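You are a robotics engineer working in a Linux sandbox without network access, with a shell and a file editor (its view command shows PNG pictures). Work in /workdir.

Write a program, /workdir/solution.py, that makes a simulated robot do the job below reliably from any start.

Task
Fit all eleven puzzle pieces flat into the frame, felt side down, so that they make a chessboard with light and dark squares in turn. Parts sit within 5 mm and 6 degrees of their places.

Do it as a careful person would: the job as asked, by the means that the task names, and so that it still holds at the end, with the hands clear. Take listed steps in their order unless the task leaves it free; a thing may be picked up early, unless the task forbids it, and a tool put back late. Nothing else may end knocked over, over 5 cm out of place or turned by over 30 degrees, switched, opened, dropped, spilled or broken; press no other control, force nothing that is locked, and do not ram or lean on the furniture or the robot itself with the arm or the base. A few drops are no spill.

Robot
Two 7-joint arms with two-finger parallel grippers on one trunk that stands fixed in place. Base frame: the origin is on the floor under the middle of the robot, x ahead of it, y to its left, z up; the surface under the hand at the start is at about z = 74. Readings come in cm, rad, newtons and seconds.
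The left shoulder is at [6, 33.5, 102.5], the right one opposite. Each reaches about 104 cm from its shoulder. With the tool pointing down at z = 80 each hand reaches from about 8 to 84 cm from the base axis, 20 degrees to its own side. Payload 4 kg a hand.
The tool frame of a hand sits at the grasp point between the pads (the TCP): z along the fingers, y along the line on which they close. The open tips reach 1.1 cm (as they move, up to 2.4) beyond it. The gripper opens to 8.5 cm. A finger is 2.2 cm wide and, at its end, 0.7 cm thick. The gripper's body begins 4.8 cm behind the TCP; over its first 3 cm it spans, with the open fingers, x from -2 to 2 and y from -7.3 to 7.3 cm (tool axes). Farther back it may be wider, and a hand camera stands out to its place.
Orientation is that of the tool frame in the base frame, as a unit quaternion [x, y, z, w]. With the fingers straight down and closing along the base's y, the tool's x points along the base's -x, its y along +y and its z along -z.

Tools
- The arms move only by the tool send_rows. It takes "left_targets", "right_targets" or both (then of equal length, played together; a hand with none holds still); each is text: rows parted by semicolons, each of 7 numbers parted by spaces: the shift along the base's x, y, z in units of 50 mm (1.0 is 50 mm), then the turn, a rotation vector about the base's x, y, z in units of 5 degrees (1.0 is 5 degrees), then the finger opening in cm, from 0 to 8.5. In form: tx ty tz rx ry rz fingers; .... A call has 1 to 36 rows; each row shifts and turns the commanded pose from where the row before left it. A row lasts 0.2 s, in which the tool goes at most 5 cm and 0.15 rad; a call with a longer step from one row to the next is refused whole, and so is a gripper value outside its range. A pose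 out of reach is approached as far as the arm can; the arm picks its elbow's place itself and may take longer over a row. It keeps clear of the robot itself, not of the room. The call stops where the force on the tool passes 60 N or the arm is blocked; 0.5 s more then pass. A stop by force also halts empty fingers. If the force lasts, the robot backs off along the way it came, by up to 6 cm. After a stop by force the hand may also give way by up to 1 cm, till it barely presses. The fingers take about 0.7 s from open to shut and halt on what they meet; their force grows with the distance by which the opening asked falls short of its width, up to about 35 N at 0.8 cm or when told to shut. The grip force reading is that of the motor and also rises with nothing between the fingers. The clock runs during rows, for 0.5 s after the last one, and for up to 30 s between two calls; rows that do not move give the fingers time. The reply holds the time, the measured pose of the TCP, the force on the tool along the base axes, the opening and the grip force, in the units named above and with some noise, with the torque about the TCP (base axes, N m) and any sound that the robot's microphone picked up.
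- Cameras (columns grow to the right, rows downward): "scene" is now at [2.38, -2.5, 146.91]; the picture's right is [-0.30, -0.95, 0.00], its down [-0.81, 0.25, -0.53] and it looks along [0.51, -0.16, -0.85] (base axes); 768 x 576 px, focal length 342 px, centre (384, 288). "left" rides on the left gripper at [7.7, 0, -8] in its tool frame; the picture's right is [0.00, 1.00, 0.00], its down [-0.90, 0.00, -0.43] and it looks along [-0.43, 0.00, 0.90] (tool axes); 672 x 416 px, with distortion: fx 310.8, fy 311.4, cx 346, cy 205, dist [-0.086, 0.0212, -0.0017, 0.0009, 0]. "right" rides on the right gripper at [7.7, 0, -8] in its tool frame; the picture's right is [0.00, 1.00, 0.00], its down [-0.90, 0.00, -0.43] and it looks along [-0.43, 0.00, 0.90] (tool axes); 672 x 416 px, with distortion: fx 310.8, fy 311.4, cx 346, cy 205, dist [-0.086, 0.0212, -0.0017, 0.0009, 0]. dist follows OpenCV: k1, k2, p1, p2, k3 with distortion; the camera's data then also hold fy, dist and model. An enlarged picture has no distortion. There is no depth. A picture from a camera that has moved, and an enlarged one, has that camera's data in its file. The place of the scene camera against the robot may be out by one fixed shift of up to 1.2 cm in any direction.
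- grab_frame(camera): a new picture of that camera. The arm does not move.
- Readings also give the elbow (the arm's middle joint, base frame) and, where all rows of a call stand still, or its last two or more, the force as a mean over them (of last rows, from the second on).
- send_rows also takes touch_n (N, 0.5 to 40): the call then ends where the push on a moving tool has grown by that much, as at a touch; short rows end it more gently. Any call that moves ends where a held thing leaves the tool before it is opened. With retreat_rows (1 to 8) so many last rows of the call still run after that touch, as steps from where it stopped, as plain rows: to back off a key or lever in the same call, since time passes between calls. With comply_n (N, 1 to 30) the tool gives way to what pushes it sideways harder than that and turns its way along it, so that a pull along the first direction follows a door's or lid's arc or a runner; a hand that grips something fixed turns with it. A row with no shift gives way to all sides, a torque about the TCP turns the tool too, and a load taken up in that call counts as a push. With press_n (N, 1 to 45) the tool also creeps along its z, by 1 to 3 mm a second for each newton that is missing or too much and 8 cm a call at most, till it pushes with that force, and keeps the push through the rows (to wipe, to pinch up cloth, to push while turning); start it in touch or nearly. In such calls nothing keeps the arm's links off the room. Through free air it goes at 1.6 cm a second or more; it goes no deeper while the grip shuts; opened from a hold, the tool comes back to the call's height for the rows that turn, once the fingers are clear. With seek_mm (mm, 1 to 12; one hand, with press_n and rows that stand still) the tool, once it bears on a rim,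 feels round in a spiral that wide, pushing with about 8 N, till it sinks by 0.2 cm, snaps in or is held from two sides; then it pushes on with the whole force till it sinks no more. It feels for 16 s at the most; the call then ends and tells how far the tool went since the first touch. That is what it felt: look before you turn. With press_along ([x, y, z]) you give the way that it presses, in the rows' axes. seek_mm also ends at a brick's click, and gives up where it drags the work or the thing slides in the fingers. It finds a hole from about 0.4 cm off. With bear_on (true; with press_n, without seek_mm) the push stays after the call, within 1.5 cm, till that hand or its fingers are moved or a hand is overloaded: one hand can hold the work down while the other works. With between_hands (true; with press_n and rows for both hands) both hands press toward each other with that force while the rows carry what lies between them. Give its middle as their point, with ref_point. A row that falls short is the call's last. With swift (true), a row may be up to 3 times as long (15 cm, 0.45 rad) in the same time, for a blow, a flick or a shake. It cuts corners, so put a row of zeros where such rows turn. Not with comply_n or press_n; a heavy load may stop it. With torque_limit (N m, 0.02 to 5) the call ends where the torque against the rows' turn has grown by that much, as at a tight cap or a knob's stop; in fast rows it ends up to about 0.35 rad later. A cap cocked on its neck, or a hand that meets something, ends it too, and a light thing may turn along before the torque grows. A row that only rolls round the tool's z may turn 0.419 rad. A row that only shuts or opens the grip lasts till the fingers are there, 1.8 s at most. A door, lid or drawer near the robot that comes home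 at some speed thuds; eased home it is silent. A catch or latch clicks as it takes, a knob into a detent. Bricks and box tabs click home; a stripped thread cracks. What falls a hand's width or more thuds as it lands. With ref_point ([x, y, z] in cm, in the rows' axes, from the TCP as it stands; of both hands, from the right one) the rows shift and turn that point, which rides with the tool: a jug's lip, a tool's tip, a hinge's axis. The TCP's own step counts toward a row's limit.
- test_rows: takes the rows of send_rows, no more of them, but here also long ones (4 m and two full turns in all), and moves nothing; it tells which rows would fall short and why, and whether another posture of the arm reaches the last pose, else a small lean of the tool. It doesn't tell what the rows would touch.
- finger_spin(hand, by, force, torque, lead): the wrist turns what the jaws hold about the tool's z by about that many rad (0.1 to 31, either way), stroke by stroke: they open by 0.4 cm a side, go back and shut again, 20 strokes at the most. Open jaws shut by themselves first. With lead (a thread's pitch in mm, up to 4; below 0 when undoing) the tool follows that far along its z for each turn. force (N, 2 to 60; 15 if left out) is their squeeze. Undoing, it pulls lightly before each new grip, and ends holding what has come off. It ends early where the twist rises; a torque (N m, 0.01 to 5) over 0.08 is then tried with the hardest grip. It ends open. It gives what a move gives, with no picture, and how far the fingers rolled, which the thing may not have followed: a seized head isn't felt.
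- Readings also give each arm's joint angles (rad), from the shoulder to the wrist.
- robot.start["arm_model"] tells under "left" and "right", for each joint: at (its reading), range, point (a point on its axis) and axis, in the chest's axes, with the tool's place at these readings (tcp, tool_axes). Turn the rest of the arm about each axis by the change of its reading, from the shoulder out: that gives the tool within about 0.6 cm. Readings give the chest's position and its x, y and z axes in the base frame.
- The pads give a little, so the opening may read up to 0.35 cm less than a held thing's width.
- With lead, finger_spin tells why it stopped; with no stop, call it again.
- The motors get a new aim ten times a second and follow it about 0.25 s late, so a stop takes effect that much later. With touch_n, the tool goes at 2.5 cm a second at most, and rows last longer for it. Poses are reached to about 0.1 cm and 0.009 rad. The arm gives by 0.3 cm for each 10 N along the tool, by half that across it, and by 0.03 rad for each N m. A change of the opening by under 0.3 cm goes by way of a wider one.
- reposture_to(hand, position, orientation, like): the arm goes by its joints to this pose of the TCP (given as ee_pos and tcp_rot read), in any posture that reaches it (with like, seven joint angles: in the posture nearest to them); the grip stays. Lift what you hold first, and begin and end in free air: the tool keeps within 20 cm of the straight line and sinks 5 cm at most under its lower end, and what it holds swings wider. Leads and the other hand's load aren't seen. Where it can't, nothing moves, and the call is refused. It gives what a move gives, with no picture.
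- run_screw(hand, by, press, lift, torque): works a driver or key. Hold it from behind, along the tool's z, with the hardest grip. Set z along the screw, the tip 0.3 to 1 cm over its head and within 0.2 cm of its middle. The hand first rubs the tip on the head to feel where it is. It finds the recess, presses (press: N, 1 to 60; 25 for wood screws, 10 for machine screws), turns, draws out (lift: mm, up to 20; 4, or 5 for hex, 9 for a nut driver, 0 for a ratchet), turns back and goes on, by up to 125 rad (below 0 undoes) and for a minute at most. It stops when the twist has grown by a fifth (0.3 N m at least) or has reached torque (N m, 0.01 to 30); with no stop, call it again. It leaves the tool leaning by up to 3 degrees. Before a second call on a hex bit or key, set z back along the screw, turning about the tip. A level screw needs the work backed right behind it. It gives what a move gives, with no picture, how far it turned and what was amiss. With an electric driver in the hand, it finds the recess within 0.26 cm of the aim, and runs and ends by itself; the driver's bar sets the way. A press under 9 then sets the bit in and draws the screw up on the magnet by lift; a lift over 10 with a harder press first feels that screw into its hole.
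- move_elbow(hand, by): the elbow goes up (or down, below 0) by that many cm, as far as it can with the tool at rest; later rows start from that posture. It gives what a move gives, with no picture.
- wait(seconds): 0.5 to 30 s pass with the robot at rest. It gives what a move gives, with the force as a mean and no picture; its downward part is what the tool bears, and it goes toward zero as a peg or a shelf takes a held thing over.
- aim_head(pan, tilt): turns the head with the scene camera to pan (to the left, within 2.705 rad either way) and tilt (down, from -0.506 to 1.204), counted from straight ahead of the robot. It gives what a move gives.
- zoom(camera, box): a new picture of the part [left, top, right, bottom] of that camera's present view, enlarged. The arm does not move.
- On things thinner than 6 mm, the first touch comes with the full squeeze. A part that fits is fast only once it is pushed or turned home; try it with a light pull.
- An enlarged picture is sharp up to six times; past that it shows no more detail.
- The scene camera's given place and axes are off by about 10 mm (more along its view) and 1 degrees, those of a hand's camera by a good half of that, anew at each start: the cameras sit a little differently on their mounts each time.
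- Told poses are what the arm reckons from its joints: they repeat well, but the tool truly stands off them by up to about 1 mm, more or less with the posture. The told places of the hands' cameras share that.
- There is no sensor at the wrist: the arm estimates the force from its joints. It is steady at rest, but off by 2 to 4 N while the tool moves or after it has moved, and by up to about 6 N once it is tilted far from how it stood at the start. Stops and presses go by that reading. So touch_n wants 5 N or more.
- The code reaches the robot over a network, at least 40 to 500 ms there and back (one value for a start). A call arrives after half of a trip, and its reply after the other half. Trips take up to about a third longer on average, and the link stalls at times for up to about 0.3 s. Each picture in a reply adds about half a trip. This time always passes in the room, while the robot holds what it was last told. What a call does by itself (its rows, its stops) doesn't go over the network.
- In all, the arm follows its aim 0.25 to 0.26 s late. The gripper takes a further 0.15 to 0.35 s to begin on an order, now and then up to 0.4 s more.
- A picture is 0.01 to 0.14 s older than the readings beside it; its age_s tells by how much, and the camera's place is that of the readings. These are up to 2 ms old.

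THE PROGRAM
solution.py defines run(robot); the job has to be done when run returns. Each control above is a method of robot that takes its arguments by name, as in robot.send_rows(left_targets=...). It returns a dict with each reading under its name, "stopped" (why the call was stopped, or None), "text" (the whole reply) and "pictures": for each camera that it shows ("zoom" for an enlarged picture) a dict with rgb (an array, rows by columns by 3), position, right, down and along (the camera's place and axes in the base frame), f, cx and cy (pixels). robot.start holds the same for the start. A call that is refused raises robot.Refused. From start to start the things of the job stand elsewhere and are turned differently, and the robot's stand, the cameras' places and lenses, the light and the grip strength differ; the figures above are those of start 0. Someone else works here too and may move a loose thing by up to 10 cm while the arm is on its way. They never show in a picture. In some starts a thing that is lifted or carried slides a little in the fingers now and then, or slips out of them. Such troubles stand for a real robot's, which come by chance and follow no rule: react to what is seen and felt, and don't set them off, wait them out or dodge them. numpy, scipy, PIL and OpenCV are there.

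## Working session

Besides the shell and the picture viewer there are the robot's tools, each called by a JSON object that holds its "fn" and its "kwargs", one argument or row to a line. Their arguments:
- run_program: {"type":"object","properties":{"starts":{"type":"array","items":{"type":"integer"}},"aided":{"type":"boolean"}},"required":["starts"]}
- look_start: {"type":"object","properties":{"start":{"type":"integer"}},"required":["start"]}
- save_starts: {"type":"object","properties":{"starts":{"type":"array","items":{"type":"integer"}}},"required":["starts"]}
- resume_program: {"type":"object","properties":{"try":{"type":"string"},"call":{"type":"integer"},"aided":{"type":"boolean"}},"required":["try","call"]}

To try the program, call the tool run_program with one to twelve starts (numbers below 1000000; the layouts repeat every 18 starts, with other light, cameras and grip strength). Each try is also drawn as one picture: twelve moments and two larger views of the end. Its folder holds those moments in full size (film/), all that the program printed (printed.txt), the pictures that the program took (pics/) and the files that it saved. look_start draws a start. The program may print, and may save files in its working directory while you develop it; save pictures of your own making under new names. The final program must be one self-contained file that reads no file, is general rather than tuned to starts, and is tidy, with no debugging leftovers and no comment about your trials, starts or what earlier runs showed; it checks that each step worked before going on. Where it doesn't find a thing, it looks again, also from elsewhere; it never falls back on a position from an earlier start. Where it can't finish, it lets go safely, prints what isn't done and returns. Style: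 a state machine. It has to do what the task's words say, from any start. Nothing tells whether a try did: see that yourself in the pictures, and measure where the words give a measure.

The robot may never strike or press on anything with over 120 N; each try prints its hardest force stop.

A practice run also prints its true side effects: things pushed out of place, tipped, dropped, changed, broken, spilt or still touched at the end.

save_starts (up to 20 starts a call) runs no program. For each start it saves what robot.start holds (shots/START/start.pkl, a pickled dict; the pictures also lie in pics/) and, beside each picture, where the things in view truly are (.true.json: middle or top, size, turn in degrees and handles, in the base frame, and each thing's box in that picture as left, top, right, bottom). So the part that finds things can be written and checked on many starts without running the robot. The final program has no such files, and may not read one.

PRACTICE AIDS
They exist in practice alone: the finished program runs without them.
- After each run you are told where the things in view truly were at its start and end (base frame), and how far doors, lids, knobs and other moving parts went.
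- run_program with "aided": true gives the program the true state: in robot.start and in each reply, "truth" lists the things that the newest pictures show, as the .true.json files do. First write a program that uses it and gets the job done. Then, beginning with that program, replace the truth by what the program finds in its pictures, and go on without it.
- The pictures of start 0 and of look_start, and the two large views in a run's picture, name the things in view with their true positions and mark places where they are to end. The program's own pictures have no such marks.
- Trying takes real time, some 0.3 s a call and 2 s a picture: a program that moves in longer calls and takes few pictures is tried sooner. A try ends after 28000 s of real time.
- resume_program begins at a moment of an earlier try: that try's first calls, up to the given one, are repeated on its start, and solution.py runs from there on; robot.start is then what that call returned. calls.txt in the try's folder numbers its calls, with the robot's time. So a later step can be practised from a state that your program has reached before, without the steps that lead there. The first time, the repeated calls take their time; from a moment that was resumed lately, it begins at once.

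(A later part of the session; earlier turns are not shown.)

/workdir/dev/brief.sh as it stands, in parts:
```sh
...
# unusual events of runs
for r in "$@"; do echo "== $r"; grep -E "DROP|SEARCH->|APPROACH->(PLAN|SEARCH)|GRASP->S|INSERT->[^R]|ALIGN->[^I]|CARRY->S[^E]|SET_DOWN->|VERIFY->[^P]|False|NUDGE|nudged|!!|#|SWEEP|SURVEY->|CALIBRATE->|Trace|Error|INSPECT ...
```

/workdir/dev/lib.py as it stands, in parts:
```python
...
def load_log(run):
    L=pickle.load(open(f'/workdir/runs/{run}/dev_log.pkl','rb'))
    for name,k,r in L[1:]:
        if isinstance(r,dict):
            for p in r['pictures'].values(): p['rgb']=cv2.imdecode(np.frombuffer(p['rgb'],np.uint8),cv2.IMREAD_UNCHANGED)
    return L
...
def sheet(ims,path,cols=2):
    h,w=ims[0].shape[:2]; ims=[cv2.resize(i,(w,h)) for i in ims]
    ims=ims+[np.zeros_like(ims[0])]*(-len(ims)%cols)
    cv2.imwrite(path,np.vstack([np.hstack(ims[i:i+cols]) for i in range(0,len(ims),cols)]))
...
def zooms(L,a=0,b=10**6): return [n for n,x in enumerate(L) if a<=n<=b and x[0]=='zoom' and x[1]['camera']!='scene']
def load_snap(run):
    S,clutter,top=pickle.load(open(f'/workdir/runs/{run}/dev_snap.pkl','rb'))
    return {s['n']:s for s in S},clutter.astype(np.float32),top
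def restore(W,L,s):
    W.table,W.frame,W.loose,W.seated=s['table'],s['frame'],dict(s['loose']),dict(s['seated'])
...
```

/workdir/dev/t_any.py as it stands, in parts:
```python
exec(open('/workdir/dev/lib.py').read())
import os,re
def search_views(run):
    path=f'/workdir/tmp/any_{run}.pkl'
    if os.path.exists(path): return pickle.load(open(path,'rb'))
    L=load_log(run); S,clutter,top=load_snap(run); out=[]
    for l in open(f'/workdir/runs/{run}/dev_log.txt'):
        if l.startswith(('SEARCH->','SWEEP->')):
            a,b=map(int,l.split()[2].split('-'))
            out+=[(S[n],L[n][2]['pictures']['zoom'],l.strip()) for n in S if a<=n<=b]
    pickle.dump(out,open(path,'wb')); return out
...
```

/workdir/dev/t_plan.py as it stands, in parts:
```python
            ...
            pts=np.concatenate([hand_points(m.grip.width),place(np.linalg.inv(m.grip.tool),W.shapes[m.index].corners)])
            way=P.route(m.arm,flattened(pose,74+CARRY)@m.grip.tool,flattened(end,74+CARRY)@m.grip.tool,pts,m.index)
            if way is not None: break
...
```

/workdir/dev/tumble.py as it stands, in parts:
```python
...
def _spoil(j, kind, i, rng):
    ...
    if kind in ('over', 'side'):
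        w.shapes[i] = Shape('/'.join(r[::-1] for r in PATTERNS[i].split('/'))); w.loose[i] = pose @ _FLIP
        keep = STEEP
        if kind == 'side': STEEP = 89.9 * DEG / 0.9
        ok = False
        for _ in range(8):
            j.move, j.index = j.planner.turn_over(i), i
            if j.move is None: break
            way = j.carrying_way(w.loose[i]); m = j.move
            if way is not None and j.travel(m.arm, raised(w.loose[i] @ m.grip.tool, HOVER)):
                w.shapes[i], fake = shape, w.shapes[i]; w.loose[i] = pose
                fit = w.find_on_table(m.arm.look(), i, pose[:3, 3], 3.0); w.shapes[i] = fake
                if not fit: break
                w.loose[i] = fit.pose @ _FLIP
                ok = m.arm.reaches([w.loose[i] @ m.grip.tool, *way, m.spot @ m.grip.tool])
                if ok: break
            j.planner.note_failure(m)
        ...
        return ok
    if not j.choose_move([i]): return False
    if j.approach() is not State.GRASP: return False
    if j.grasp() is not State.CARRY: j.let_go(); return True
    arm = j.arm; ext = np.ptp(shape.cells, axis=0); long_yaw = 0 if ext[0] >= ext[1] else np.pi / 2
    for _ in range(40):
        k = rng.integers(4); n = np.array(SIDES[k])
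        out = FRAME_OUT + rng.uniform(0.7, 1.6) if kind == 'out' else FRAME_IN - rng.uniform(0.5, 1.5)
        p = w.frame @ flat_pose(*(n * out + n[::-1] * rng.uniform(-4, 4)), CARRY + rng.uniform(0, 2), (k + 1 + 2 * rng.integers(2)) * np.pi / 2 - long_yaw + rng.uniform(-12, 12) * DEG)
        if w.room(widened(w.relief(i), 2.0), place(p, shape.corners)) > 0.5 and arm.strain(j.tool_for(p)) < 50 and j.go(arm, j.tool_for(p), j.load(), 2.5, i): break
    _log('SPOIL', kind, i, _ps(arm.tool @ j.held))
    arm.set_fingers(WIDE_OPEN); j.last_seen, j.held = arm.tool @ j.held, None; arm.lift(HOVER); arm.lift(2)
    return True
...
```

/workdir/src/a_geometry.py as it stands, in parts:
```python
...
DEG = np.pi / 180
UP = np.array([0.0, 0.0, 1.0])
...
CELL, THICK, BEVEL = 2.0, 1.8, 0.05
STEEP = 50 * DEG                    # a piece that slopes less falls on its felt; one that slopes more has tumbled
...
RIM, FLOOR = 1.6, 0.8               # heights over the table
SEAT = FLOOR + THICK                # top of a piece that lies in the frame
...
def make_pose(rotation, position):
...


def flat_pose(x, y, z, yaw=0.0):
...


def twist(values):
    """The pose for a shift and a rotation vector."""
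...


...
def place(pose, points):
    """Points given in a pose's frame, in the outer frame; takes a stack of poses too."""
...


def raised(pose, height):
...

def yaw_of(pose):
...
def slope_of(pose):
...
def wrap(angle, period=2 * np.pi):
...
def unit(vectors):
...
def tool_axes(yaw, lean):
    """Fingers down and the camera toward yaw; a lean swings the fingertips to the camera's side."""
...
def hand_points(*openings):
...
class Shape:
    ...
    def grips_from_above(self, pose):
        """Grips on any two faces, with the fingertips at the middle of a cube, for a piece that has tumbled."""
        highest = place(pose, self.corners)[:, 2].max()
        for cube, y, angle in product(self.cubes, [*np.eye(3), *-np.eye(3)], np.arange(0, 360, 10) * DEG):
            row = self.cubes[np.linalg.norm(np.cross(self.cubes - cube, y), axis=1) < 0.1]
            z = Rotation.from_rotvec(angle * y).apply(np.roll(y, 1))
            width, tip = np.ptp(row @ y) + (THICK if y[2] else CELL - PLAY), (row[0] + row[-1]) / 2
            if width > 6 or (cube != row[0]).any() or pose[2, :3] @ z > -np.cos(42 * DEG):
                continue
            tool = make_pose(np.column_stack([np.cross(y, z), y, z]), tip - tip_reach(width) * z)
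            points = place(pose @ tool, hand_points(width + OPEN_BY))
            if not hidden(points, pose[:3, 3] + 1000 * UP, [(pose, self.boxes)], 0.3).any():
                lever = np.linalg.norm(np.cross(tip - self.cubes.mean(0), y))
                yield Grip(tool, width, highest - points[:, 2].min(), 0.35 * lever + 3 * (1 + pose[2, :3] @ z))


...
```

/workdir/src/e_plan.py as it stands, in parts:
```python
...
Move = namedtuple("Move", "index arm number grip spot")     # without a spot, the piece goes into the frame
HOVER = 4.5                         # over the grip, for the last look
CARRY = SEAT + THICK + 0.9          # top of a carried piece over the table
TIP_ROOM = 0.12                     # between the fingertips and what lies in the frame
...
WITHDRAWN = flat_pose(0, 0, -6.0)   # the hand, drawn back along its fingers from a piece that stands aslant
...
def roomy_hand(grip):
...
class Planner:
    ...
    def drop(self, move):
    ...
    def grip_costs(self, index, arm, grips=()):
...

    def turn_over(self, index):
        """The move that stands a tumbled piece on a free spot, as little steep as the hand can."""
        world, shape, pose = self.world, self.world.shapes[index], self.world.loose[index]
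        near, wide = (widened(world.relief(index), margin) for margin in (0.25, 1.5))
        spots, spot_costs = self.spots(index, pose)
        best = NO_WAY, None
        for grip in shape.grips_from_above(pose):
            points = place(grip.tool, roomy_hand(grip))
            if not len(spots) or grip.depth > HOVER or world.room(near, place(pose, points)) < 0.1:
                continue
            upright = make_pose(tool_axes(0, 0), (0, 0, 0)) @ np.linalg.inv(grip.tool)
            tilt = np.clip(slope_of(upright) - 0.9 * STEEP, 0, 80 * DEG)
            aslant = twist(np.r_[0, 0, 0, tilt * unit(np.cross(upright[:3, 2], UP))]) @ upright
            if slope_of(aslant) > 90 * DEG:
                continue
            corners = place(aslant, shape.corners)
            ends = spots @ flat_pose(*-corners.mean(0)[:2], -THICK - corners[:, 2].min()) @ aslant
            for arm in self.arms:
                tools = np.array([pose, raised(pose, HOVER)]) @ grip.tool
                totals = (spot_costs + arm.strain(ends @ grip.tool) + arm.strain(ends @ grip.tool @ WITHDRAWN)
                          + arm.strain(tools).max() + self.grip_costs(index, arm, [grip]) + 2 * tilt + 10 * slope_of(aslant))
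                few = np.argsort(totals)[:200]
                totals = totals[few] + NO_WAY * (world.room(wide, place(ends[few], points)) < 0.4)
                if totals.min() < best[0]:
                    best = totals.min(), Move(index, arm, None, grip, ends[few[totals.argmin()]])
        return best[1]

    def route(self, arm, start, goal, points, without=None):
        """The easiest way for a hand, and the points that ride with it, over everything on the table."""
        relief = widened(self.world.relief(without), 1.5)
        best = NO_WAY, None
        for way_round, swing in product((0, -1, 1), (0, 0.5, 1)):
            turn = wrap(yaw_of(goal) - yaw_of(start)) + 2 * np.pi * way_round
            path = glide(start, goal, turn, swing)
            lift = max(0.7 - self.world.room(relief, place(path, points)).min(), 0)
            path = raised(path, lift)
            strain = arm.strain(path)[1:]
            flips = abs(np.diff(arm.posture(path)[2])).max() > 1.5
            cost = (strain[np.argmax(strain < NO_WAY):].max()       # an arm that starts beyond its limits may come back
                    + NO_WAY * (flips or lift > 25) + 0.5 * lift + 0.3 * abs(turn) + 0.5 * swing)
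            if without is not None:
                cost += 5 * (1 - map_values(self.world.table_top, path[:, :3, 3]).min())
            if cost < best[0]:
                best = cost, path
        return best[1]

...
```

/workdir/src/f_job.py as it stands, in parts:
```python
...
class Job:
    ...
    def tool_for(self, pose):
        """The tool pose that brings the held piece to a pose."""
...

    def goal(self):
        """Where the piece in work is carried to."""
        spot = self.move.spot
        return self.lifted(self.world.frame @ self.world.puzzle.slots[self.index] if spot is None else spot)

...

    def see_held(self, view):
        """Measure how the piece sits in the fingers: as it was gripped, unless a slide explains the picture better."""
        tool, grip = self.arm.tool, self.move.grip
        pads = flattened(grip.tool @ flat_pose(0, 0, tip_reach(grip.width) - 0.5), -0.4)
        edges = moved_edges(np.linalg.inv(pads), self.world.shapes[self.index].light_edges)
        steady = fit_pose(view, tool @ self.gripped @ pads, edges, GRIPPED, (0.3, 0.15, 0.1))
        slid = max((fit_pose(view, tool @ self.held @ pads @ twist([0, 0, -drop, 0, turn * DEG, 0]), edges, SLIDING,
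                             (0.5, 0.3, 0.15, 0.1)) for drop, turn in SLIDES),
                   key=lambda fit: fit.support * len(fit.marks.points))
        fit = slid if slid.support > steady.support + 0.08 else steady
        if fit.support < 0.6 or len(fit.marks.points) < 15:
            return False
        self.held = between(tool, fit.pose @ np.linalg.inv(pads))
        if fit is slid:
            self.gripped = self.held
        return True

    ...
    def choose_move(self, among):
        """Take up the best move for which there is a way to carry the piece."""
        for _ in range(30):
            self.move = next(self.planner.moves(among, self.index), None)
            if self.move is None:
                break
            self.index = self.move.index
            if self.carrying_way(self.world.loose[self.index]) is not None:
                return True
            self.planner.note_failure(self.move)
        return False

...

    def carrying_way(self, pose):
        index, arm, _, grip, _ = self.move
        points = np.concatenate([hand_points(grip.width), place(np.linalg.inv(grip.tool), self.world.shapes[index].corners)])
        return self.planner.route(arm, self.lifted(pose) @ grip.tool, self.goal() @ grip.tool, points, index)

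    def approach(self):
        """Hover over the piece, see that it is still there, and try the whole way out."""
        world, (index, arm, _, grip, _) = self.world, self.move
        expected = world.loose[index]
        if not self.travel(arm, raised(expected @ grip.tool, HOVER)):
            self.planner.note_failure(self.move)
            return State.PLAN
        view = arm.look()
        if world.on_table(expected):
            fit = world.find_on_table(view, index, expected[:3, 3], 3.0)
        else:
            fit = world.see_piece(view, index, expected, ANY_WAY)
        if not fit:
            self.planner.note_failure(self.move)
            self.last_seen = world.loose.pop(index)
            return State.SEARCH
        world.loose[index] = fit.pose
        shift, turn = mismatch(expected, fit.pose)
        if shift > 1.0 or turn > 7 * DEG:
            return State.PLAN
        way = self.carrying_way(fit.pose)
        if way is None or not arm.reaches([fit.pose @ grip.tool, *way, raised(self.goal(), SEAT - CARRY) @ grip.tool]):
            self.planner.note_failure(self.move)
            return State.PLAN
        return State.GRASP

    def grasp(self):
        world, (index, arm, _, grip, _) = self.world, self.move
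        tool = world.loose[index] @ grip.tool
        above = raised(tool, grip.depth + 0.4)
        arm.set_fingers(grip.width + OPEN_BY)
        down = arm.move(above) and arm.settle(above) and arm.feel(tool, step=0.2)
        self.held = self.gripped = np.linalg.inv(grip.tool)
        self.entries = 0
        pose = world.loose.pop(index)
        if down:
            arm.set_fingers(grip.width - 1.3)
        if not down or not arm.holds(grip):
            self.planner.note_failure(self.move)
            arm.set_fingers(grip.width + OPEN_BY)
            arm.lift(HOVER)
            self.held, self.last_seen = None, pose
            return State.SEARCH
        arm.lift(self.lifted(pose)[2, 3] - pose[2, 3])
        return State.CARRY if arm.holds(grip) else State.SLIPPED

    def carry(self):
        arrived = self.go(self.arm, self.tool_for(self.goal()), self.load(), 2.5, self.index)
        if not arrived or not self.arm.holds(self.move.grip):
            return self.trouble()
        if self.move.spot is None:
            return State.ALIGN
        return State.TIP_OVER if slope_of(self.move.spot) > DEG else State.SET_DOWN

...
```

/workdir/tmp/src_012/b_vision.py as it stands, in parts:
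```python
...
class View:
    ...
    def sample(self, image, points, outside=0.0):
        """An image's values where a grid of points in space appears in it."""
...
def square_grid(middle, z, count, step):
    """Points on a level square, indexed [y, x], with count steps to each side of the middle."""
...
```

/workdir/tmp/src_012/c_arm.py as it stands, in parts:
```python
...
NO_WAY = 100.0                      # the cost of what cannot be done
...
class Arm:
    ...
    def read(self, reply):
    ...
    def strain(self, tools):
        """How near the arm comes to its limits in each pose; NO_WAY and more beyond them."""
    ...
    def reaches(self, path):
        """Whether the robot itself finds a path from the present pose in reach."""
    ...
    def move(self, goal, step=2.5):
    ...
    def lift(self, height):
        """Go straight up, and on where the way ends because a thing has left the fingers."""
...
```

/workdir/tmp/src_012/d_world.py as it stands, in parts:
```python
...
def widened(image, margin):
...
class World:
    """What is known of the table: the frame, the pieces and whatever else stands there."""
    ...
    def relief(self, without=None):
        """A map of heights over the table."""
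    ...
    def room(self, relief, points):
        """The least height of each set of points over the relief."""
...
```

```bash
cd /workdir; python - <<'E'
def sub(path, old, new):
    s=open(path).read(); assert s.count(old)==1,(path,old,s.count(old)); open(path,'w').write(s.replace(old,new))
G,P,J='src/a_geometry.py','src/e_plan.py','src/f_job.py'
sub(G,"[(pose, self.boxes)], 0.3).any()","[(pose, self.boxes)]).any()")
s=open(P).read(); a=s.index('    def turn_over'); b=s.index('    def route(')
s=s[:a]+'''    def turn_over(self, index):
        """The move that stands a tumbled piece on a free spot, as little steep as the hand can."""
        world, shape, pose = self.world, self.world.shapes[index], self.world.loose[index]
        near, wide = (widened(world.relief(index), margin) for margin in (0.25, 1.5))
        spots, spot_costs = self.spots(index, pose)
        offers = []
        for grip in shape.grips_from_above(pose):
            points = place(grip.tool, roomy_hand(grip))
            upright = make_pose(tool_axes(0, 0), (0, 0, 0)) @ np.linalg.inv(grip.tool)
            tilt = np.clip(slope_of(upright) - 0.9 * STEEP, 0, 80 * DEG)
            aslant = twist(np.r_[0, 0, 0, tilt * unit(np.cross(upright[:3, 2], UP))]) @ upright
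            if slope_of(aslant) > 90 * DEG or grip.depth > HOVER or world.room(near, place(pose, points)) < 0.1:
                continue
            corners = place(aslant, shape.corners)
            ends = spots @ flat_pose(*-corners.mean(0)[:2], -THICK - corners[:, 2].min()) @ aslant
            for arm in self.arms:
                costs = (spot_costs + arm.strain(ends @ grip.tool) + arm.strain(ends @ grip.tool @ WITHDRAWN)
                         + 0.3 * abs(wrap(yaw_of(ends @ grip.tool) - yaw_of(pose @ grip.tool)))
                         + arm.strain(np.array([pose, raised(pose, HOVER)]) @ grip.tool).max()
                         + self.grip_costs(index, arm, [grip]) + 2 * tilt + 10 * slope_of(aslant))
                offers += [(costs[k], Move(index, arm, None, grip, ends[k])) for k in np.argsort(costs)[:600:10]
                           if costs[k] < NO_WAY and world.room(wide, place(ends[k], points)) > 0.4]
        offers.sort(key=lambda offer: offer[0])
        return next((move for _, move in offers[:300] if self.carrying_way(move, pose) is not None), None)

    def lifted(self, index, pose):
        """A pose of a piece, raised to the height at which it is carried."""
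        lowest = place(pose, self.world.shapes[index].corners)[:, 2].min()
        return raised(pose, max(self.world.table + CARRY - lowest, 1.0))

    def goal(self, move):
        """Where a move carries its piece."""
        return self.lifted(move.index, self.world.frame @ self.puzzle.slots[move.index] if move.spot is None else move.spot)

    def carrying_way(self, move, pose):
        index, arm, _, grip, _ = move
        points = np.concatenate([hand_points(grip.width), place(np.linalg.inv(grip.tool), self.world.shapes[index].corners)])
        return self.route(arm, self.lifted(index, pose) @ grip.tool, self.goal(move) @ grip.tool, points, index)

'''+s[b:]
open(P,'w').write(s)
sub(P,"CARRY = SEAT + THICK + 0.9          # top of a carried piece over the table","CARRY = SEAT + 0.9                  # under a carried piece, over the table")
s=open(J).read(); a=s.index('    def goal(self)'); b=s.index('    def see_held'); s=s[:a]+s[b:]
a=s.index('    def carrying_way'); b=s.index('    def approach'); s=s[:a]+s[b:]; open(J,'w').write(s)
sub(J,"self.carrying_way(self.world.loose[self.index])","self.planner.carrying_way(self.move, self.world.loose[self.index])")
sub(J,'''        way = self.carrying_way(fit.pose)
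        if way is None or not arm.reaches([fit.pose @ grip.tool, *way, raised(self.goal(), SEAT - CARRY) @ grip.tool]):''','''        way = self.planner.carrying_way(self.move, fit.pose)
        end = raised(self.planner.goal(self.move), FLOOR - CARRY)
        if way is None or not arm.reaches([fit.pose @ grip.tool, *way, end @ grip.tool]):''')
sub(J,"arm.lift(self.lifted(pose)[2, 3]","arm.lift(self.planner.lifted(index, pose)[2, 3]")
sub(J,"self.tool_for(self.goal())","self.tool_for(self.planner.goal(self.move))")
sub('dev/tumble.py',"j.carrying_way(w.loose[i])","j.planner.carrying_way(j.move, w.loose[i])")
sub('dev/tumble.py',"CARRY + rng","CARRY + THICK + rng")
sub('dev/drop.py',"self.goal()","self.planner.goal(self.move)")
s=open('dev/t_plan.py').read().replace('74+CARRY','74+CARRY+THICK'); open('dev/t_plan.py','w').write(s)
E
grep -n "CARRY" src/*.py | grep -v State; python dev/t_turn.py 0 | grep -E "over|NONE|False"; python dev/t_turn.py 5 | grep -E "over|NONE|False"; ./build.sh tumble
```

```text
src/e_plan.py:6:CARRY = SEAT + 0.9                  # under a carried piece, over the table
src/e_plan.py:190:        return raised(pose, max(self.world.table + CARRY - lowest, 1.0))
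src/f_job.py:307:        end = raised(self.planner.goal(self.move), FLOOR - CARRY)
0 over right w3.9 depth 1.4 pick pitch -40 roll 0 end pitch 80 roll 0 slope 60 dist 23 way 5.5 0.3s
1 over right w3.9 depth 1.4 pick pitch -40 roll 0 end pitch 80 roll 0 slope 60 dist 13 way 3.7 0.3s
2 over right w3.9 depth 1.4 pick pitch -40 roll 0 end pitch 80 roll 0 slope 60 dist 22 way 4.6 0.3s
3 over left w1.9 depth 1.5 pick pitch -40 roll 0 end pitch 80 roll 0 slope 60 dist 4 way 6.0 0.3s
4 over right w1.9 depth 1.5 pick pitch -40 roll 0 end pitch 80 roll 0 slope 60 dist 52 way 5.4 0.4s
5 over right w3.9 depth 1.4 pick pitch -40 roll 0 end pitch 80 roll 0 slope 60 dist 5 way 3.7 0.4s
6 over left w5.9 depth 1.3 pick pitch -40 roll 0 end pitch 80 roll 0 slope 60 dist 11 way 3.5 0.3s
7 over right w3.9 depth 1.4 pick pitch -40 roll 0 end pitch 80 roll 0 slope 60 dist 21 way 3.7 0.3s
8 over right w3.9 depth 1.4 pick pitch -40 roll 0 end pitch 80 roll 0 slope 60 dist 19 way 3.5 0.3s
9 over right w5.9 depth 1.3 pick pitch -40 roll 0 end pitch 80 roll 0 slope 60 dist 41 way 5.1 0.4s
10 over right w3.9 depth 1.4 pick pitch -40 roll -0 end pitch 80 roll 0 slope 60 dist 13 way 3.7 0.4s
0 over left w3.9 depth 1.4 pick pitch -40 roll 0 end pitch 80 roll 0 slope 60 dist 11 way 4.3 0.3s
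1 over right w5.9 depth 1.3 pick pitch -40 roll 0 end pitch 80 roll 0 slope 60 dist 16 way 3.5 0.3s
2 over right w3.9 depth 1.4 pick pitch -40 roll -0 end pitch 80 roll 0 slope 60 dist 6 way 3.7 0.3s
3 over left w1.9 depth 1.5 pick pitch -40 roll 0 end pitch 80 roll 0 slope 60 dist 10 way 4.0 0.3s
4 over left w3.9 depth 1.4 pick pitch -40 roll 0 end pitch 80 roll 0 slope 60 dist 6 way 3.7 0.4s
5 over left w3.9 depth 1.4 pick pitch -40 roll 0 end pitch 80 roll 0 slope 60 dist 36 way 4.7 0.3s
6 over right w1.9 depth 1.5 pick pitch -40 roll 0 end pitch 80 roll 0 slope 60 dist 7 way 5.4 0.3s
7 over right w5.9 depth 1.3 pick pitch -40 roll 0 end pitch 80 roll 0 slope 60 dist 40 way 4.3 0.3s
8 over left w3.9 depth 1.4 pick pitch -40 roll 0 end pitch 80 roll 0 slope 60 dist 25 way 3.5 0.3s
9 over right w3.9 depth 1.4 pick pitch -40 roll 0 end pitch 80 roll 0 slope 60 dist 31 way 4.7 0.3s
10 over left w3.9 depth 1.4 pick pitch -40 roll -0 end pitch 80 roll 0 slope 60 dist 36 way 6.4 0.4s
1950 solution.py
```

{"fn": "run_program", "kwargs": {
  "starts": [0,3],
  "aided": true
}}

```text
start 0: the program ran to its end; ended at 588 s after 361 calls; force stops 0; side effects: none; picture: runs/013_start0/film.png
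truly, at the start (base frame, cm): puzzle frame middle [48.7, -12.0, 74.8], turned -90.0 degrees; puzzle piece middle [32.5, -1.5, 74.9], turned 86.0 degrees; puzzle piece middle [57.8, -40.7, 74.9], turned 13.0 degrees; puzzle piece middle [71.8, -16.3, 74.9], turned 116.0 degrees; puzzle piece middle [69.1, 5.9, 74.9], turned -149.0 degrees; puzzle piece middle [31.3, -35.9, 74.9], turned -59.0 degrees; puzzle piece middle [42.4, 18.3, 74.9], turned -68.0 degrees; puzzle piece middle [57.4, 25.7, 74.9], turned 13.0 degrees; puzzle piece middle [42.7, -50.9, 74.9], turned 146.0 degrees; puzzle piece middle [32.2, 8.3, 74.9], turned -91.0 degrees; puzzle piece middle [32.0, -21.9, 74.9], turned -127.0 degrees; puzzle piece middle [41.3, 7.4, 74.9], turned -63.0 degrees; trackball ball middle [44.3, -39.1, 76.5], turned 152.0 degrees; small dish middle [44.3, -39.1, 75.1], turned -116.0 degrees
truly, at the end (base frame, cm): puzzle frame middle [48.7, -12.0, 74.8], turned -90.0 degrees; puzzle piece middle [37.6, -9.5, 76.0], turned -80.0 degrees; puzzle piece middle [67.8, -45.9, 74.9], turned -43.0 degrees; puzzle piece middle [71.5, -16.9, 74.9], turned 122.0 degrees; puzzle piece middle [48.0, 4.4, 74.9], turned -83.0 degrees; puzzle piece middle [72.9, 0.4, 78.0], turned -10.0 degrees; puzzle piece middle [60.4, -10.1, 75.9], turned 97.0 degrees; puzzle piece middle [56.0, 15.7, 74.9], turned 70.0 degrees; puzzle piece middle [56.9, -57.7, 76.2], turned 153.0 degrees; puzzle piece middle [71.2, 20.2, 74.9], turned 111.0 degrees; puzzle piece middle [71.1, -30.5, 76.2], turned 148.0 degrees; puzzle piece middle [46.8, -24.7, 74.9], turned 5.0 degrees; trackball ball middle [44.3, -39.1, 76.5], turned 152.0 degrees; small dish middle [44.3, -39.1, 75.1], turned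 -116.0 degrees; new gear middle [44.7, -66.0, 76.0], turned -90.0 degrees; gear cover middle [34.7, -70.0, 75.3], turned -90.0 degrees
Not finished (collected). Pieces not in the frame: L./DL/LD/D., .DL/.LD/LD., .L.L/LDLD, .D/DL/.D/.L, LD/DL/L./D., LD/DL/.D, .D./DLD/.DL, .DL/DLD/..L, LDL/DL./L.., .D./DL./LDL, LDLD/DL...

start 3: the program ran to its end; ended at 508 s after 327 calls; force stops 0; side effects: none; picture: runs/013_start3/film.png
truly, at the start (base frame, cm): puzzle frame middle [53.3, -11.2, 74.8], turned -94.0 degrees; puzzle piece middle [50.9, -25.6, 74.9], turned 82.0 degrees; puzzle piece middle [44.8, -47.4, 74.9], turned -89.0 degrees; puzzle piece middle [66.9, -28.8, 74.9], turned 106.0 degrees; puzzle piece middle [49.0, 24.0, 74.9], turned -14.0 degrees; puzzle piece middle [35.4, -27.3, 74.9], turned 2.0 degrees; puzzle piece middle [36.4, -16.8, 74.9], turned 30.0 degrees; puzzle piece middle [70.7, 29.5, 74.9], turned -74.0 degrees; puzzle piece middle [47.8, -34.5, 74.9], turned 160.0 degrees; puzzle piece middle [38.2, 28.4, 74.9], turned -108.0 degrees; puzzle piece middle [38.4, 4.4, 74.9], turned -88.0 degrees; puzzle piece middle [59.6, 7.2, 74.9], turned -30.0 degrees; trackball ball middle [60.0, -44.4, 76.5], turned 154.0 degrees; small dish middle [60.0, -44.4, 75.1], turned -114.0 degrees; new gear middle [49.7, -61.0, 76.0], turned -90.0 degrees
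truly, at the end (base frame, cm): puzzle frame middle [53.3, -11.2, 74.8], turned -94.0 degrees; puzzle piece middle [54.4, -28.9, 74.9], turned 105.0 degrees; puzzle piece middle [81.6, -29.6, 74.9], turned 45.0 degrees; puzzle piece middle [66.4, -9.3, 74.9], turned -86.0 degrees; puzzle piece middle [54.1, 4.9, 74.9], turned -81.0 degrees; puzzle piece middle [33.8, -37.1, 74.9], turned -3.0 degrees; puzzle piece middle [41.1, -12.6, 76.0], turned -95.0 degrees; puzzle piece middle [69.7, 29.3, 74.9], turned -72.0 degrees; puzzle piece middle [84.3, -41.6, 74.9], turned -160.0 degrees; puzzle piece middle [56.8, 21.6, 77.0], turned -100.0 degrees; puzzle piece middle [43.0, 10.0, 77.0], turned 33.0 degrees; puzzle piece middle [59.6, 7.2, 74.9], turned -30.0 degrees; new gear middle [49.7, -61.0, 76.0], turned -90.0 degrees; gear cover middle [39.7, -65.0, 75.3], turned -90.0 degrees; trackball ball middle [60.0, -44.4, 76.5], turned 154.0 degrees; gear holder middle [49.7, -65.0, 75.0], turned -90.0 degrees
Not finished (collected). Pieces not in the frame: L./DL/LD/D., .DL/.LD/LD., .L.L/LDLD, .D/DL/.D/.L, LD/DL/L./D., LD/DL/.D, .D./DLD/.DL, .DL/DLD/..L, LDL/DL./L.., .D./DL./LDL, LDLD/DL...
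```

```bash
cd /workdir; for r in 013_start0 013_start3; do grep -E "SPOIL|VIEWS|!!|#" runs/$r/dev_log.txt | sed -E 's/the force on the tool changed.*/touch/; s/.name.: .puzzle piece., //; s/.box.: \[[^]]*\]//' | cut -c1-230; done; python - <<'E'
exec(open('/workdir/dev/lib.py').read())
import re
for run,out in (('013_start0','a'),('013_start3','b')):
    L=load_log(run); ims=[]
    for line in open(f'runs/{run}/dev_log.txt'):
        if line.startswith('VIEWS'):
            n=int(line.split()[2])
            for z in zooms(L,0,n)[-2:]:
                im=L[z][2]['pictures']['zoom']['rgb'][...,::-1][75:335,216:476].copy(); cv2.putText(im,'%s/%d'%(line.split()[1],z),(4,16),0,0.5,(255,255,255)); ims.append(im)
    sheet(ims,f'tmp/{out}.png',6)
E
```

```text
   # 30 send_rows z78.18 F [0.8, 1.3, 0.8] g 0.0 stopped in row 20 (left hand): touch
   # 52 send_rows z78.20 F [0.8, -1.1, -1.4] g 0.0 stopped in row 20 (right hand): touch
SPOIL over 8 left w 3.9 pick lean -40 to (71.92 17.94 77.49 y-80.0 s60.0)
VIEWS 8 94 [{'centre': [71.2, 20.2, 74.9], 'size': [5.9, 5.9, 1.8], 'yaw': 111.0, 'tilt': 180, 'foot_top_z': [74.0, 75.8]}]
SPOIL out 3 (47.71 -1.56 81.23 y92.3 s0.3)
VIEWS 3 117 [{'centre': [48.0, 4.4, 74.9], 'size': [3.9, 7.9, 1.8], 'yaw': -83.0, 'tilt': 180, 'foot_top_z': [74.0, 75.8]}]
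SPOIL side 9 right w 5.9 pick lean -40 to (70.53 -29.05 76.99 y-120.0 s89.9)
VIEWS 9 144 [{'centre': [71.1, -30.5, 76.2], 'size': [5.9, 5.9, 1.8], 'yaw': 148.0, 'tilt': 90, 'foot_top_z': [72.2, 80.2]}]
SPOIL out 0 (37.66 -10.79 80.50 y-179.4 s0.2)
VIEWS 0 172 [{'centre': [37.6, -9.5, 76.0], 'size': [3.9, 7.9, 1.8], 'yaw': -80.0, 'tilt': 90, 'foot_top_z': [74.0, 77.9]}]
SPOIL over 1 right w 3.9 pick lean -40 to (69.60 -43.66 77.49 y150.0 s60.0)
   # 190 send_rows z77.74 F [2.1, 1.7, 3.2] g 3.96 stopped in row 7 (right hand): touch
VIEWS 1 201 [{'centre': [67.8, -45.9, 74.9], 'size': [5.9, 5.9, 1.8], 'yaw': -43.0, 'tilt': 180, 'foot_top_z': [74.0, 75.8]}]
SPOIL side 4 right w 3.9 pick lean -20 to (72.98 1.33 77.99 y170.0 s89.9)
VIEWS 4 229 [{'centre': [72.9, 0.4, 78.0], 'size': [3.9, 7.9, 1.8], 'yaw': -10.0, 'tilt': 90, 'foot_top_z': [74.0, 81.9]}]
SPOIL out 5 (59.24 -9.26 81.25 y-176.1 s0.1)
VIEWS 5 254 [{'centre': [60.4, -10.1, 75.9], 'size': [3.9, 5.9, 1.8], 'yaw': 97.0, 'tilt': 159, 'foot_top_z': [74.0, 77.8]}]
SPOIL side 7 right w 5.9 pick lean -30 to (54.63 -57.61 76.99 y-30.0 s89.9)
   # 271 send_rows z78.04 F [0.6, 4.8, -1.7] g 5.96 stopped in row 8 (right hand): touch
VIEWS 7 283 [{'centre': [56.9, -57.7, 76.2], 'size': [5.9, 5.9, 1.8], 'yaw': 153.0, 'tilt': 90, 'foot_top_z': [72.2, 80.2]}]
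SPOIL out 10 (46.21 -22.77 81.11 y3.0 s0.0)
VIEWS 10 313 [{'centre': [46.8, -24.7, 74.9], 'size': [7.9, 3.9, 1.8], 'yaw': 5.0, 'tilt': 0, 'foot_top_z': [74.0, 75.8]}]
SPOIL over 6 right w 5.9 pick lean -40 to (58.28 14.86 77.49 y-110.0 s60.0)
   # 329 send_rows z77.79 F [1.8, 4.4, 2.2] g 5.92 stopped in row 6 (right hand): touch
VIEWS 6 338 [{'centre': [56.0, 15.7, 74.9], 'size': [5.9, 5.9, 1.8], 'yaw': 70.0, 'tilt': 180, 'foot_top_z': [74.0, 75.8]}]
SPOIL out 2 (71.76 -16.25 79.21 y116.8 s0.3)
VIEWS 2 359 [{'centre': [71.5, -16.9, 74.9], 'size': [7.9, 3.9, 1.8], 'yaw': 122.0, 'tilt': 0, 'foot_top_z': [74.0, 75.8]}]
   # 29 send_rows z78.17 F [0.5, -0.6, 2.4] g 0.0 stopped in row 20 (left hand): touch
   # 51 send_rows z78.18 F [-0.4, 0.6, 0.8] g 0.0 stopped in row 20 (right hand): touch
SPOIL failed 4
SPOIL out 3 (54.46 -0.66 79.55 y77.4 s0.3)
VIEWS 3 93 [{'centre': [54.7, 4.9, 74.9], 'size': [3.9, 7.9, 1.8], 'yaw': -86.0, 'tilt': 180, 'foot_top_z': [74.0, 75.8]}]
SPOIL side 10 right w 3.9 pick lean -40 to (60.02 13.33 77.98 y-80.0 s89.9)
   # 107 send_rows z77.82 F [-1.8, -0.1, -0.9] g 5.54 stopped in row 7 (right hand): touch
VIEWS 10 115 [{'centre': [59.6, 7.2, 74.9], 'size': [7.9, 3.9, 1.8], 'yaw': -30.0, 'tilt': 0, 'foot_top_z': [74.0, 75.8]}]
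SPOIL out 0 (54.49 -22.13 80.43 y-92.3 s0.3)
VIEWS 0 138 []
SPOIL over 7 right w 5.9 pick lean -30 to (85.56 -45.00 77.41 y30.0 s70.0)
   # 156 send_rows z77.61 F [-0.2, 1.9, -1.2] g 5.97 stopped in row 8 (right hand): touch
VIEWS 7 165 [{'centre': [84.3, -41.6, 74.9], 'size': [5.9, 5.9, 1.8], 'yaw': -160.0, 'tilt': 180, 'foot_top_z': [74.0, 75.8]}]
SPOIL side 9 right w 5.9 pick lean -40 to (43.62 9.43 76.98 y-40.0 s89.9)
VIEWS 9 192 [{'centre': [43.0, 10.0, 77.0], 'size': [5.9, 5.9, 1.8], 'yaw': 33.0, 'tilt': 90, 'foot_top_z': [74.0, 79.9]}]
SPOIL out 5 (42.50 -12.71 79.66 y-172.9 s0.3)
VIEWS 5 217 [{'centre': [41.1, -12.6, 76.0], 'size': [3.9, 5.9, 1.8], 'yaw': -95.0, 'tilt': 90, 'foot_top_z': [74.0, 77.9]}]
SPOIL side 8 left w 3.9 pick lean -40 to (56.69 20.73 76.98 y-100.0 s89.9)
VIEWS 8 242 [{'centre': [56.8, 21.6, 77.0], 'size': [5.9, 5.9, 1.8], 'yaw': -100.0, 'tilt': 90, 'foot_top_z': [74.0, 79.9]}]
SPOIL out 2 (64.05 -8.73 79.43 y-89.4 s0.1)
VIEWS 2 267 [{'centre': [66.4, -9.3, 74.9], 'size': [7.9, 3.9, 1.8], 'yaw': -86.0, 'tilt': 0, 'foot_top_z': [74.0, 75.8]}]
   !! test 273 left hand would fall short: row 24, 25, 26, 27 (row 24: the arm would meet the other arm; short by 2.8 cm and 0.122 rad; no clear posture reaches the last pose from here; it does with the tool turned by [-0.035, 0.0
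SPOIL over 1 right w 1.9 pick lean -40 to (81.81 -28.97 77.47 y-120.0 s60.0)
VIEWS 1 302 [{'centre': [81.6, -29.6, 74.9], 'size': [5.9, 5.9, 1.8], 'yaw': 45.0, 'tilt': 180, 'foot_top_z': [74.0, 75.8]}]
SPOIL out 6 (70.52 29.37 79.38 y-73.7 s0.0)
VIEWS 6 325 [{'centre': [69.7, 29.3, 74.9], 'size': [5.9, 5.9, 1.8], 'yaw': -72.0, 'tilt': 0, 'foot_top_z': [74.0, 75.8]}]
```

View /workdir/tmp/a.png

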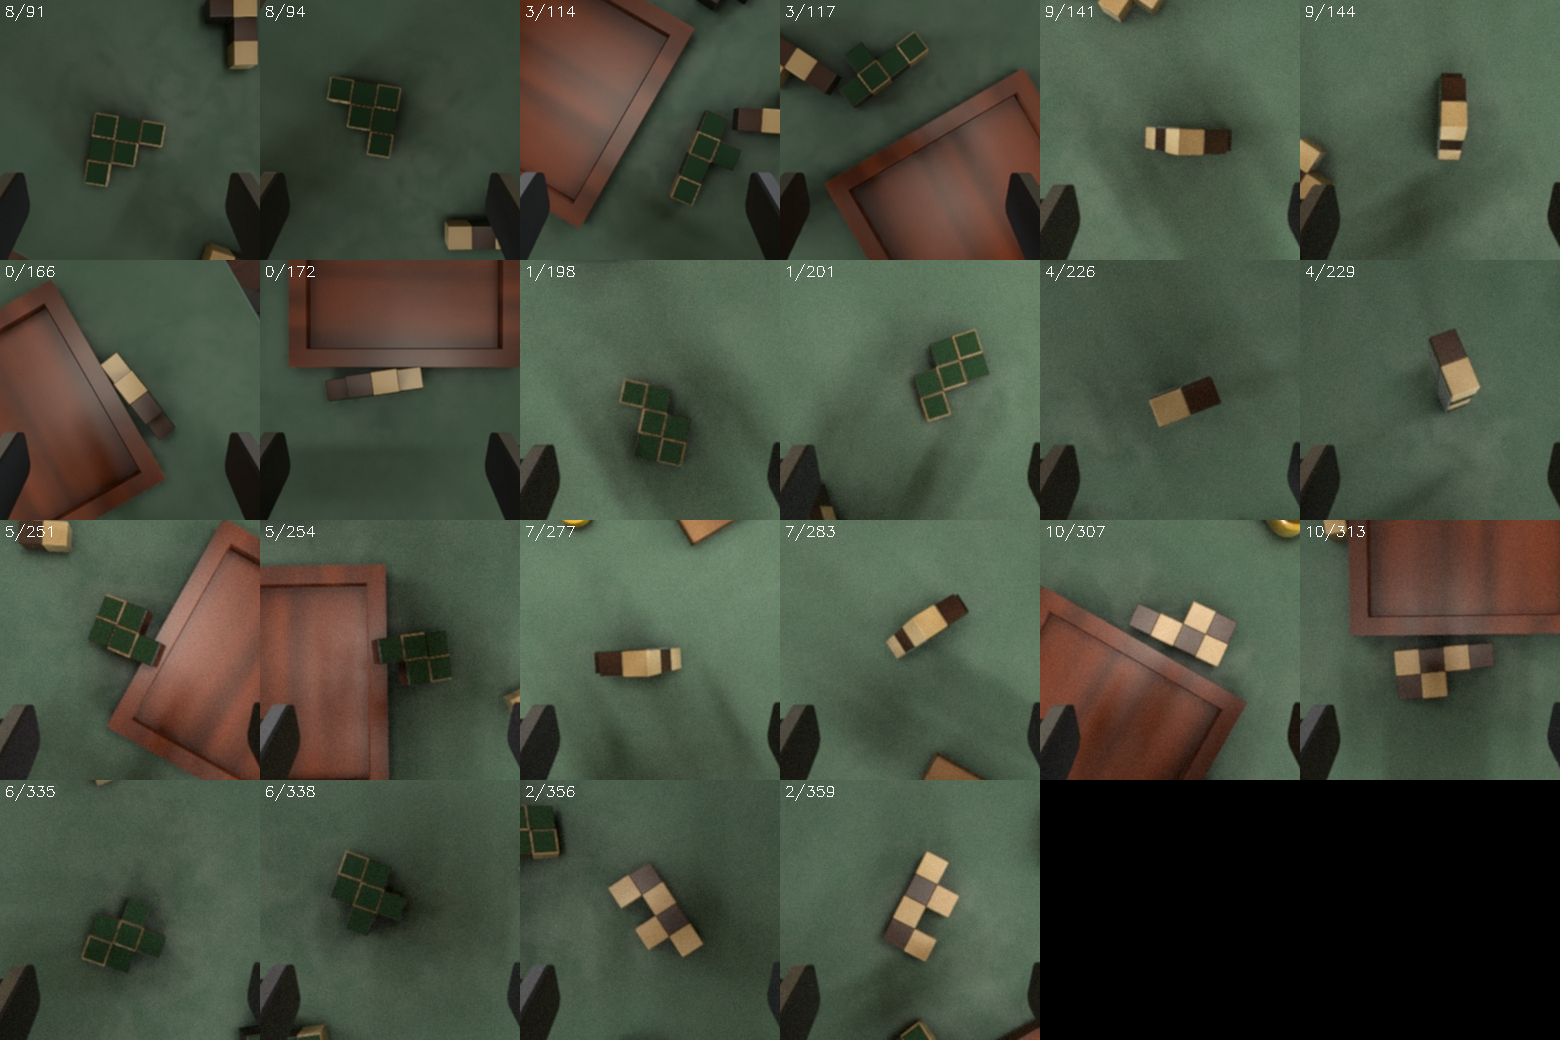

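View /workdir/tmp/b.png

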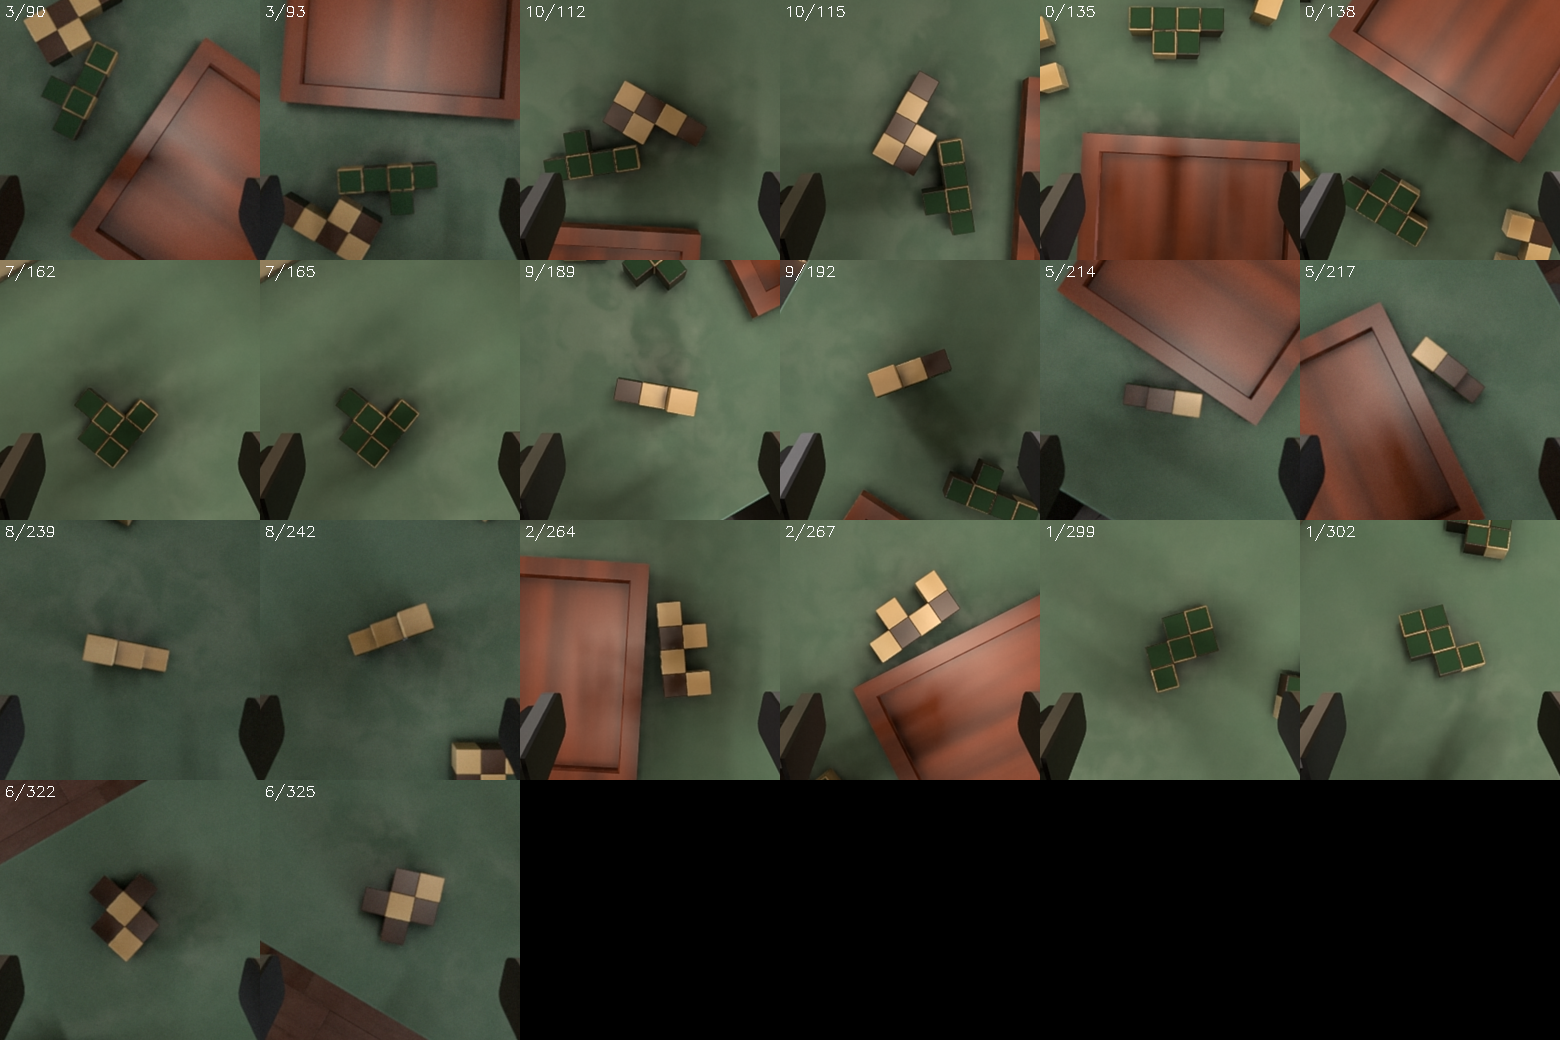

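```bash
cd /workdir; cat > dev/t_felt.py <<'E'
exec(open('/workdir/dev/lib.py').read())
import ast
cases=[]
for run in ('013_start0','013_start3'):
    L=load_log(run); S,_,_=load_snap(run); W=World()
    for line in open(f'runs/{run}/dev_log.txt'):
        if line.startswith('VIEWS'):
            _,i,n,t=line.split(' ',3); i,n,t=int(i),int(n),ast.literal_eval(t)
            if not t or t[0]['tilt']!=180: continue
            t=t[0]; sh=W.shapes[i]
            for z in zooms(L,0,n)[-2:]:
                v=restore(W,L,S[z]); r,g,b=cv2.split(cv2.GaussianBlur(v.rgb,(0,0),0.8)+4)
                tones=np.log([r/g,g/b,g]); gr=(tones[0]<-.08)&(tones[1]>.04); tones-=np.median(tones[:,gr],axis=1)[:,None,None]
                best=None
                for k in range(4):
                    pose=flat_pose(*t['centre'][:2],74,(t['yaw']+90*k)*DEG)@twist([0,0,0,np.pi,0,0])
                    pts=place(pose,(sh.tops-THICK*UP)[:,None]+square_grid((0,0),0,3,0.2).reshape(-1,3))
                    vals=np.array([v.sample(x,pts).ravel() for x in tones])
                    if best is None or vals[2].mean()<best[2].mean(): best=vals; kk=k
                tab=tones[:,gr]
                print(run,i,z,kk,'felt',np.percentile(best,[10,50,90],axis=1).T.round(2).tolist(),'table',np.percentile(tab,[2,98],axis=1).T.round(2).tolist())
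E
python dev/t_felt.py
```

```text
013_start0 8 91 0 felt [[-0.29, -0.27, -0.17], [0.24, 0.26, 0.28], [-0.54, -0.52, -0.5]] table [[-0.06, 0.07], [-0.03, 0.05], [-0.52, 0.15]]
013_start0 8 94 0 felt [[-0.29, -0.27, -0.17], [0.28, 0.3, 0.34], [-0.69, -0.63, -0.57]] table [[-0.06, 0.07], [-0.03, 0.07], [-0.6, 0.14]]
013_start0 3 114 0 felt [[-0.28, -0.27, -0.11], [0.22, 0.24, 0.25], [-0.57, -0.53, -0.47]] table [[-0.06, 0.08], [-0.04, 0.07], [-0.57, 0.13]]
013_start0 3 117 0 felt [[-0.28, -0.26, -0.19], [0.23, 0.25, 0.27], [-0.63, -0.6, -0.46]] table [[-0.06, 0.06], [-0.02, 0.04], [-0.59, 0.1]]
013_start0 1 198 0 felt [[-0.27, -0.23, -0.18], [0.24, 0.28, 0.31], [-0.82, -0.73, -0.65]] table [[-0.04, 0.05], [-0.03, 0.05], [-0.71, 0.11]]
013_start0 1 201 0 felt [[-0.25, -0.22, -0.17], [0.21, 0.23, 0.25], [-0.55, -0.47, -0.41]] table [[-0.04, 0.05], [-0.03, 0.06], [-0.55, 0.16]]
013_start0 6 335 0 felt [[-0.29, -0.25, -0.21], [0.23, 0.28, 0.34], [-0.81, -0.64, -0.51]] table [[-0.16, 0.07], [-0.03, 0.21], [-0.65, 0.13]]
013_start0 6 338 2 felt [[-0.29, -0.25, 0.05], [0.05, 0.28, 0.34], [-0.81, -0.74, -0.65]] table [[-0.1, 0.06], [-0.04, 0.19], [-0.61, 0.15]]
013_start3 3 90 0 felt [[-0.27, -0.25, -0.18], [0.22, 0.24, 0.26], [-0.58, -0.5, -0.42]] table [[-0.06, 0.06], [-0.03, 0.04], [-0.45, 0.19]]
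013_start3 3 93 1 felt [[-0.26, 0.04, 0.35], [-0.04, 0.01, 0.26], [-0.82, -0.57, -0.28]] table [[-0.05, 0.07], [-0.04, 0.06], [-0.57, 0.14]]
013_start3 7 162 0 felt [[-0.24, -0.23, -0.19], [0.27, 0.3, 0.35], [-0.96, -0.8, -0.69]] table [[-0.03, 0.04], [-0.02, 0.06], [-0.65, 0.22]]
013_start3 7 165 0 felt [[-0.24, -0.23, -0.19], [0.27, 0.31, 0.35], [-0.98, -0.81, -0.69]] table [[-0.03, 0.04], [-0.02, 0.06], [-0.64, 0.22]]
013_start3 1 299 0 felt [[-0.23, -0.22, -0.19], [0.26, 0.28, 0.31], [-0.77, -0.69, -0.58]] table [[-0.04, 0.05], [-0.02, 0.11], [-0.48, 0.15]]
013_start3 1 302 0 felt [[-0.23, -0.22, -0.18], [0.22, 0.23, 0.24], [-0.49, -0.45, -0.43]] table [[-0.04, 0.05], [-0.02, 0.14], [-0.51, 0.17]]
```

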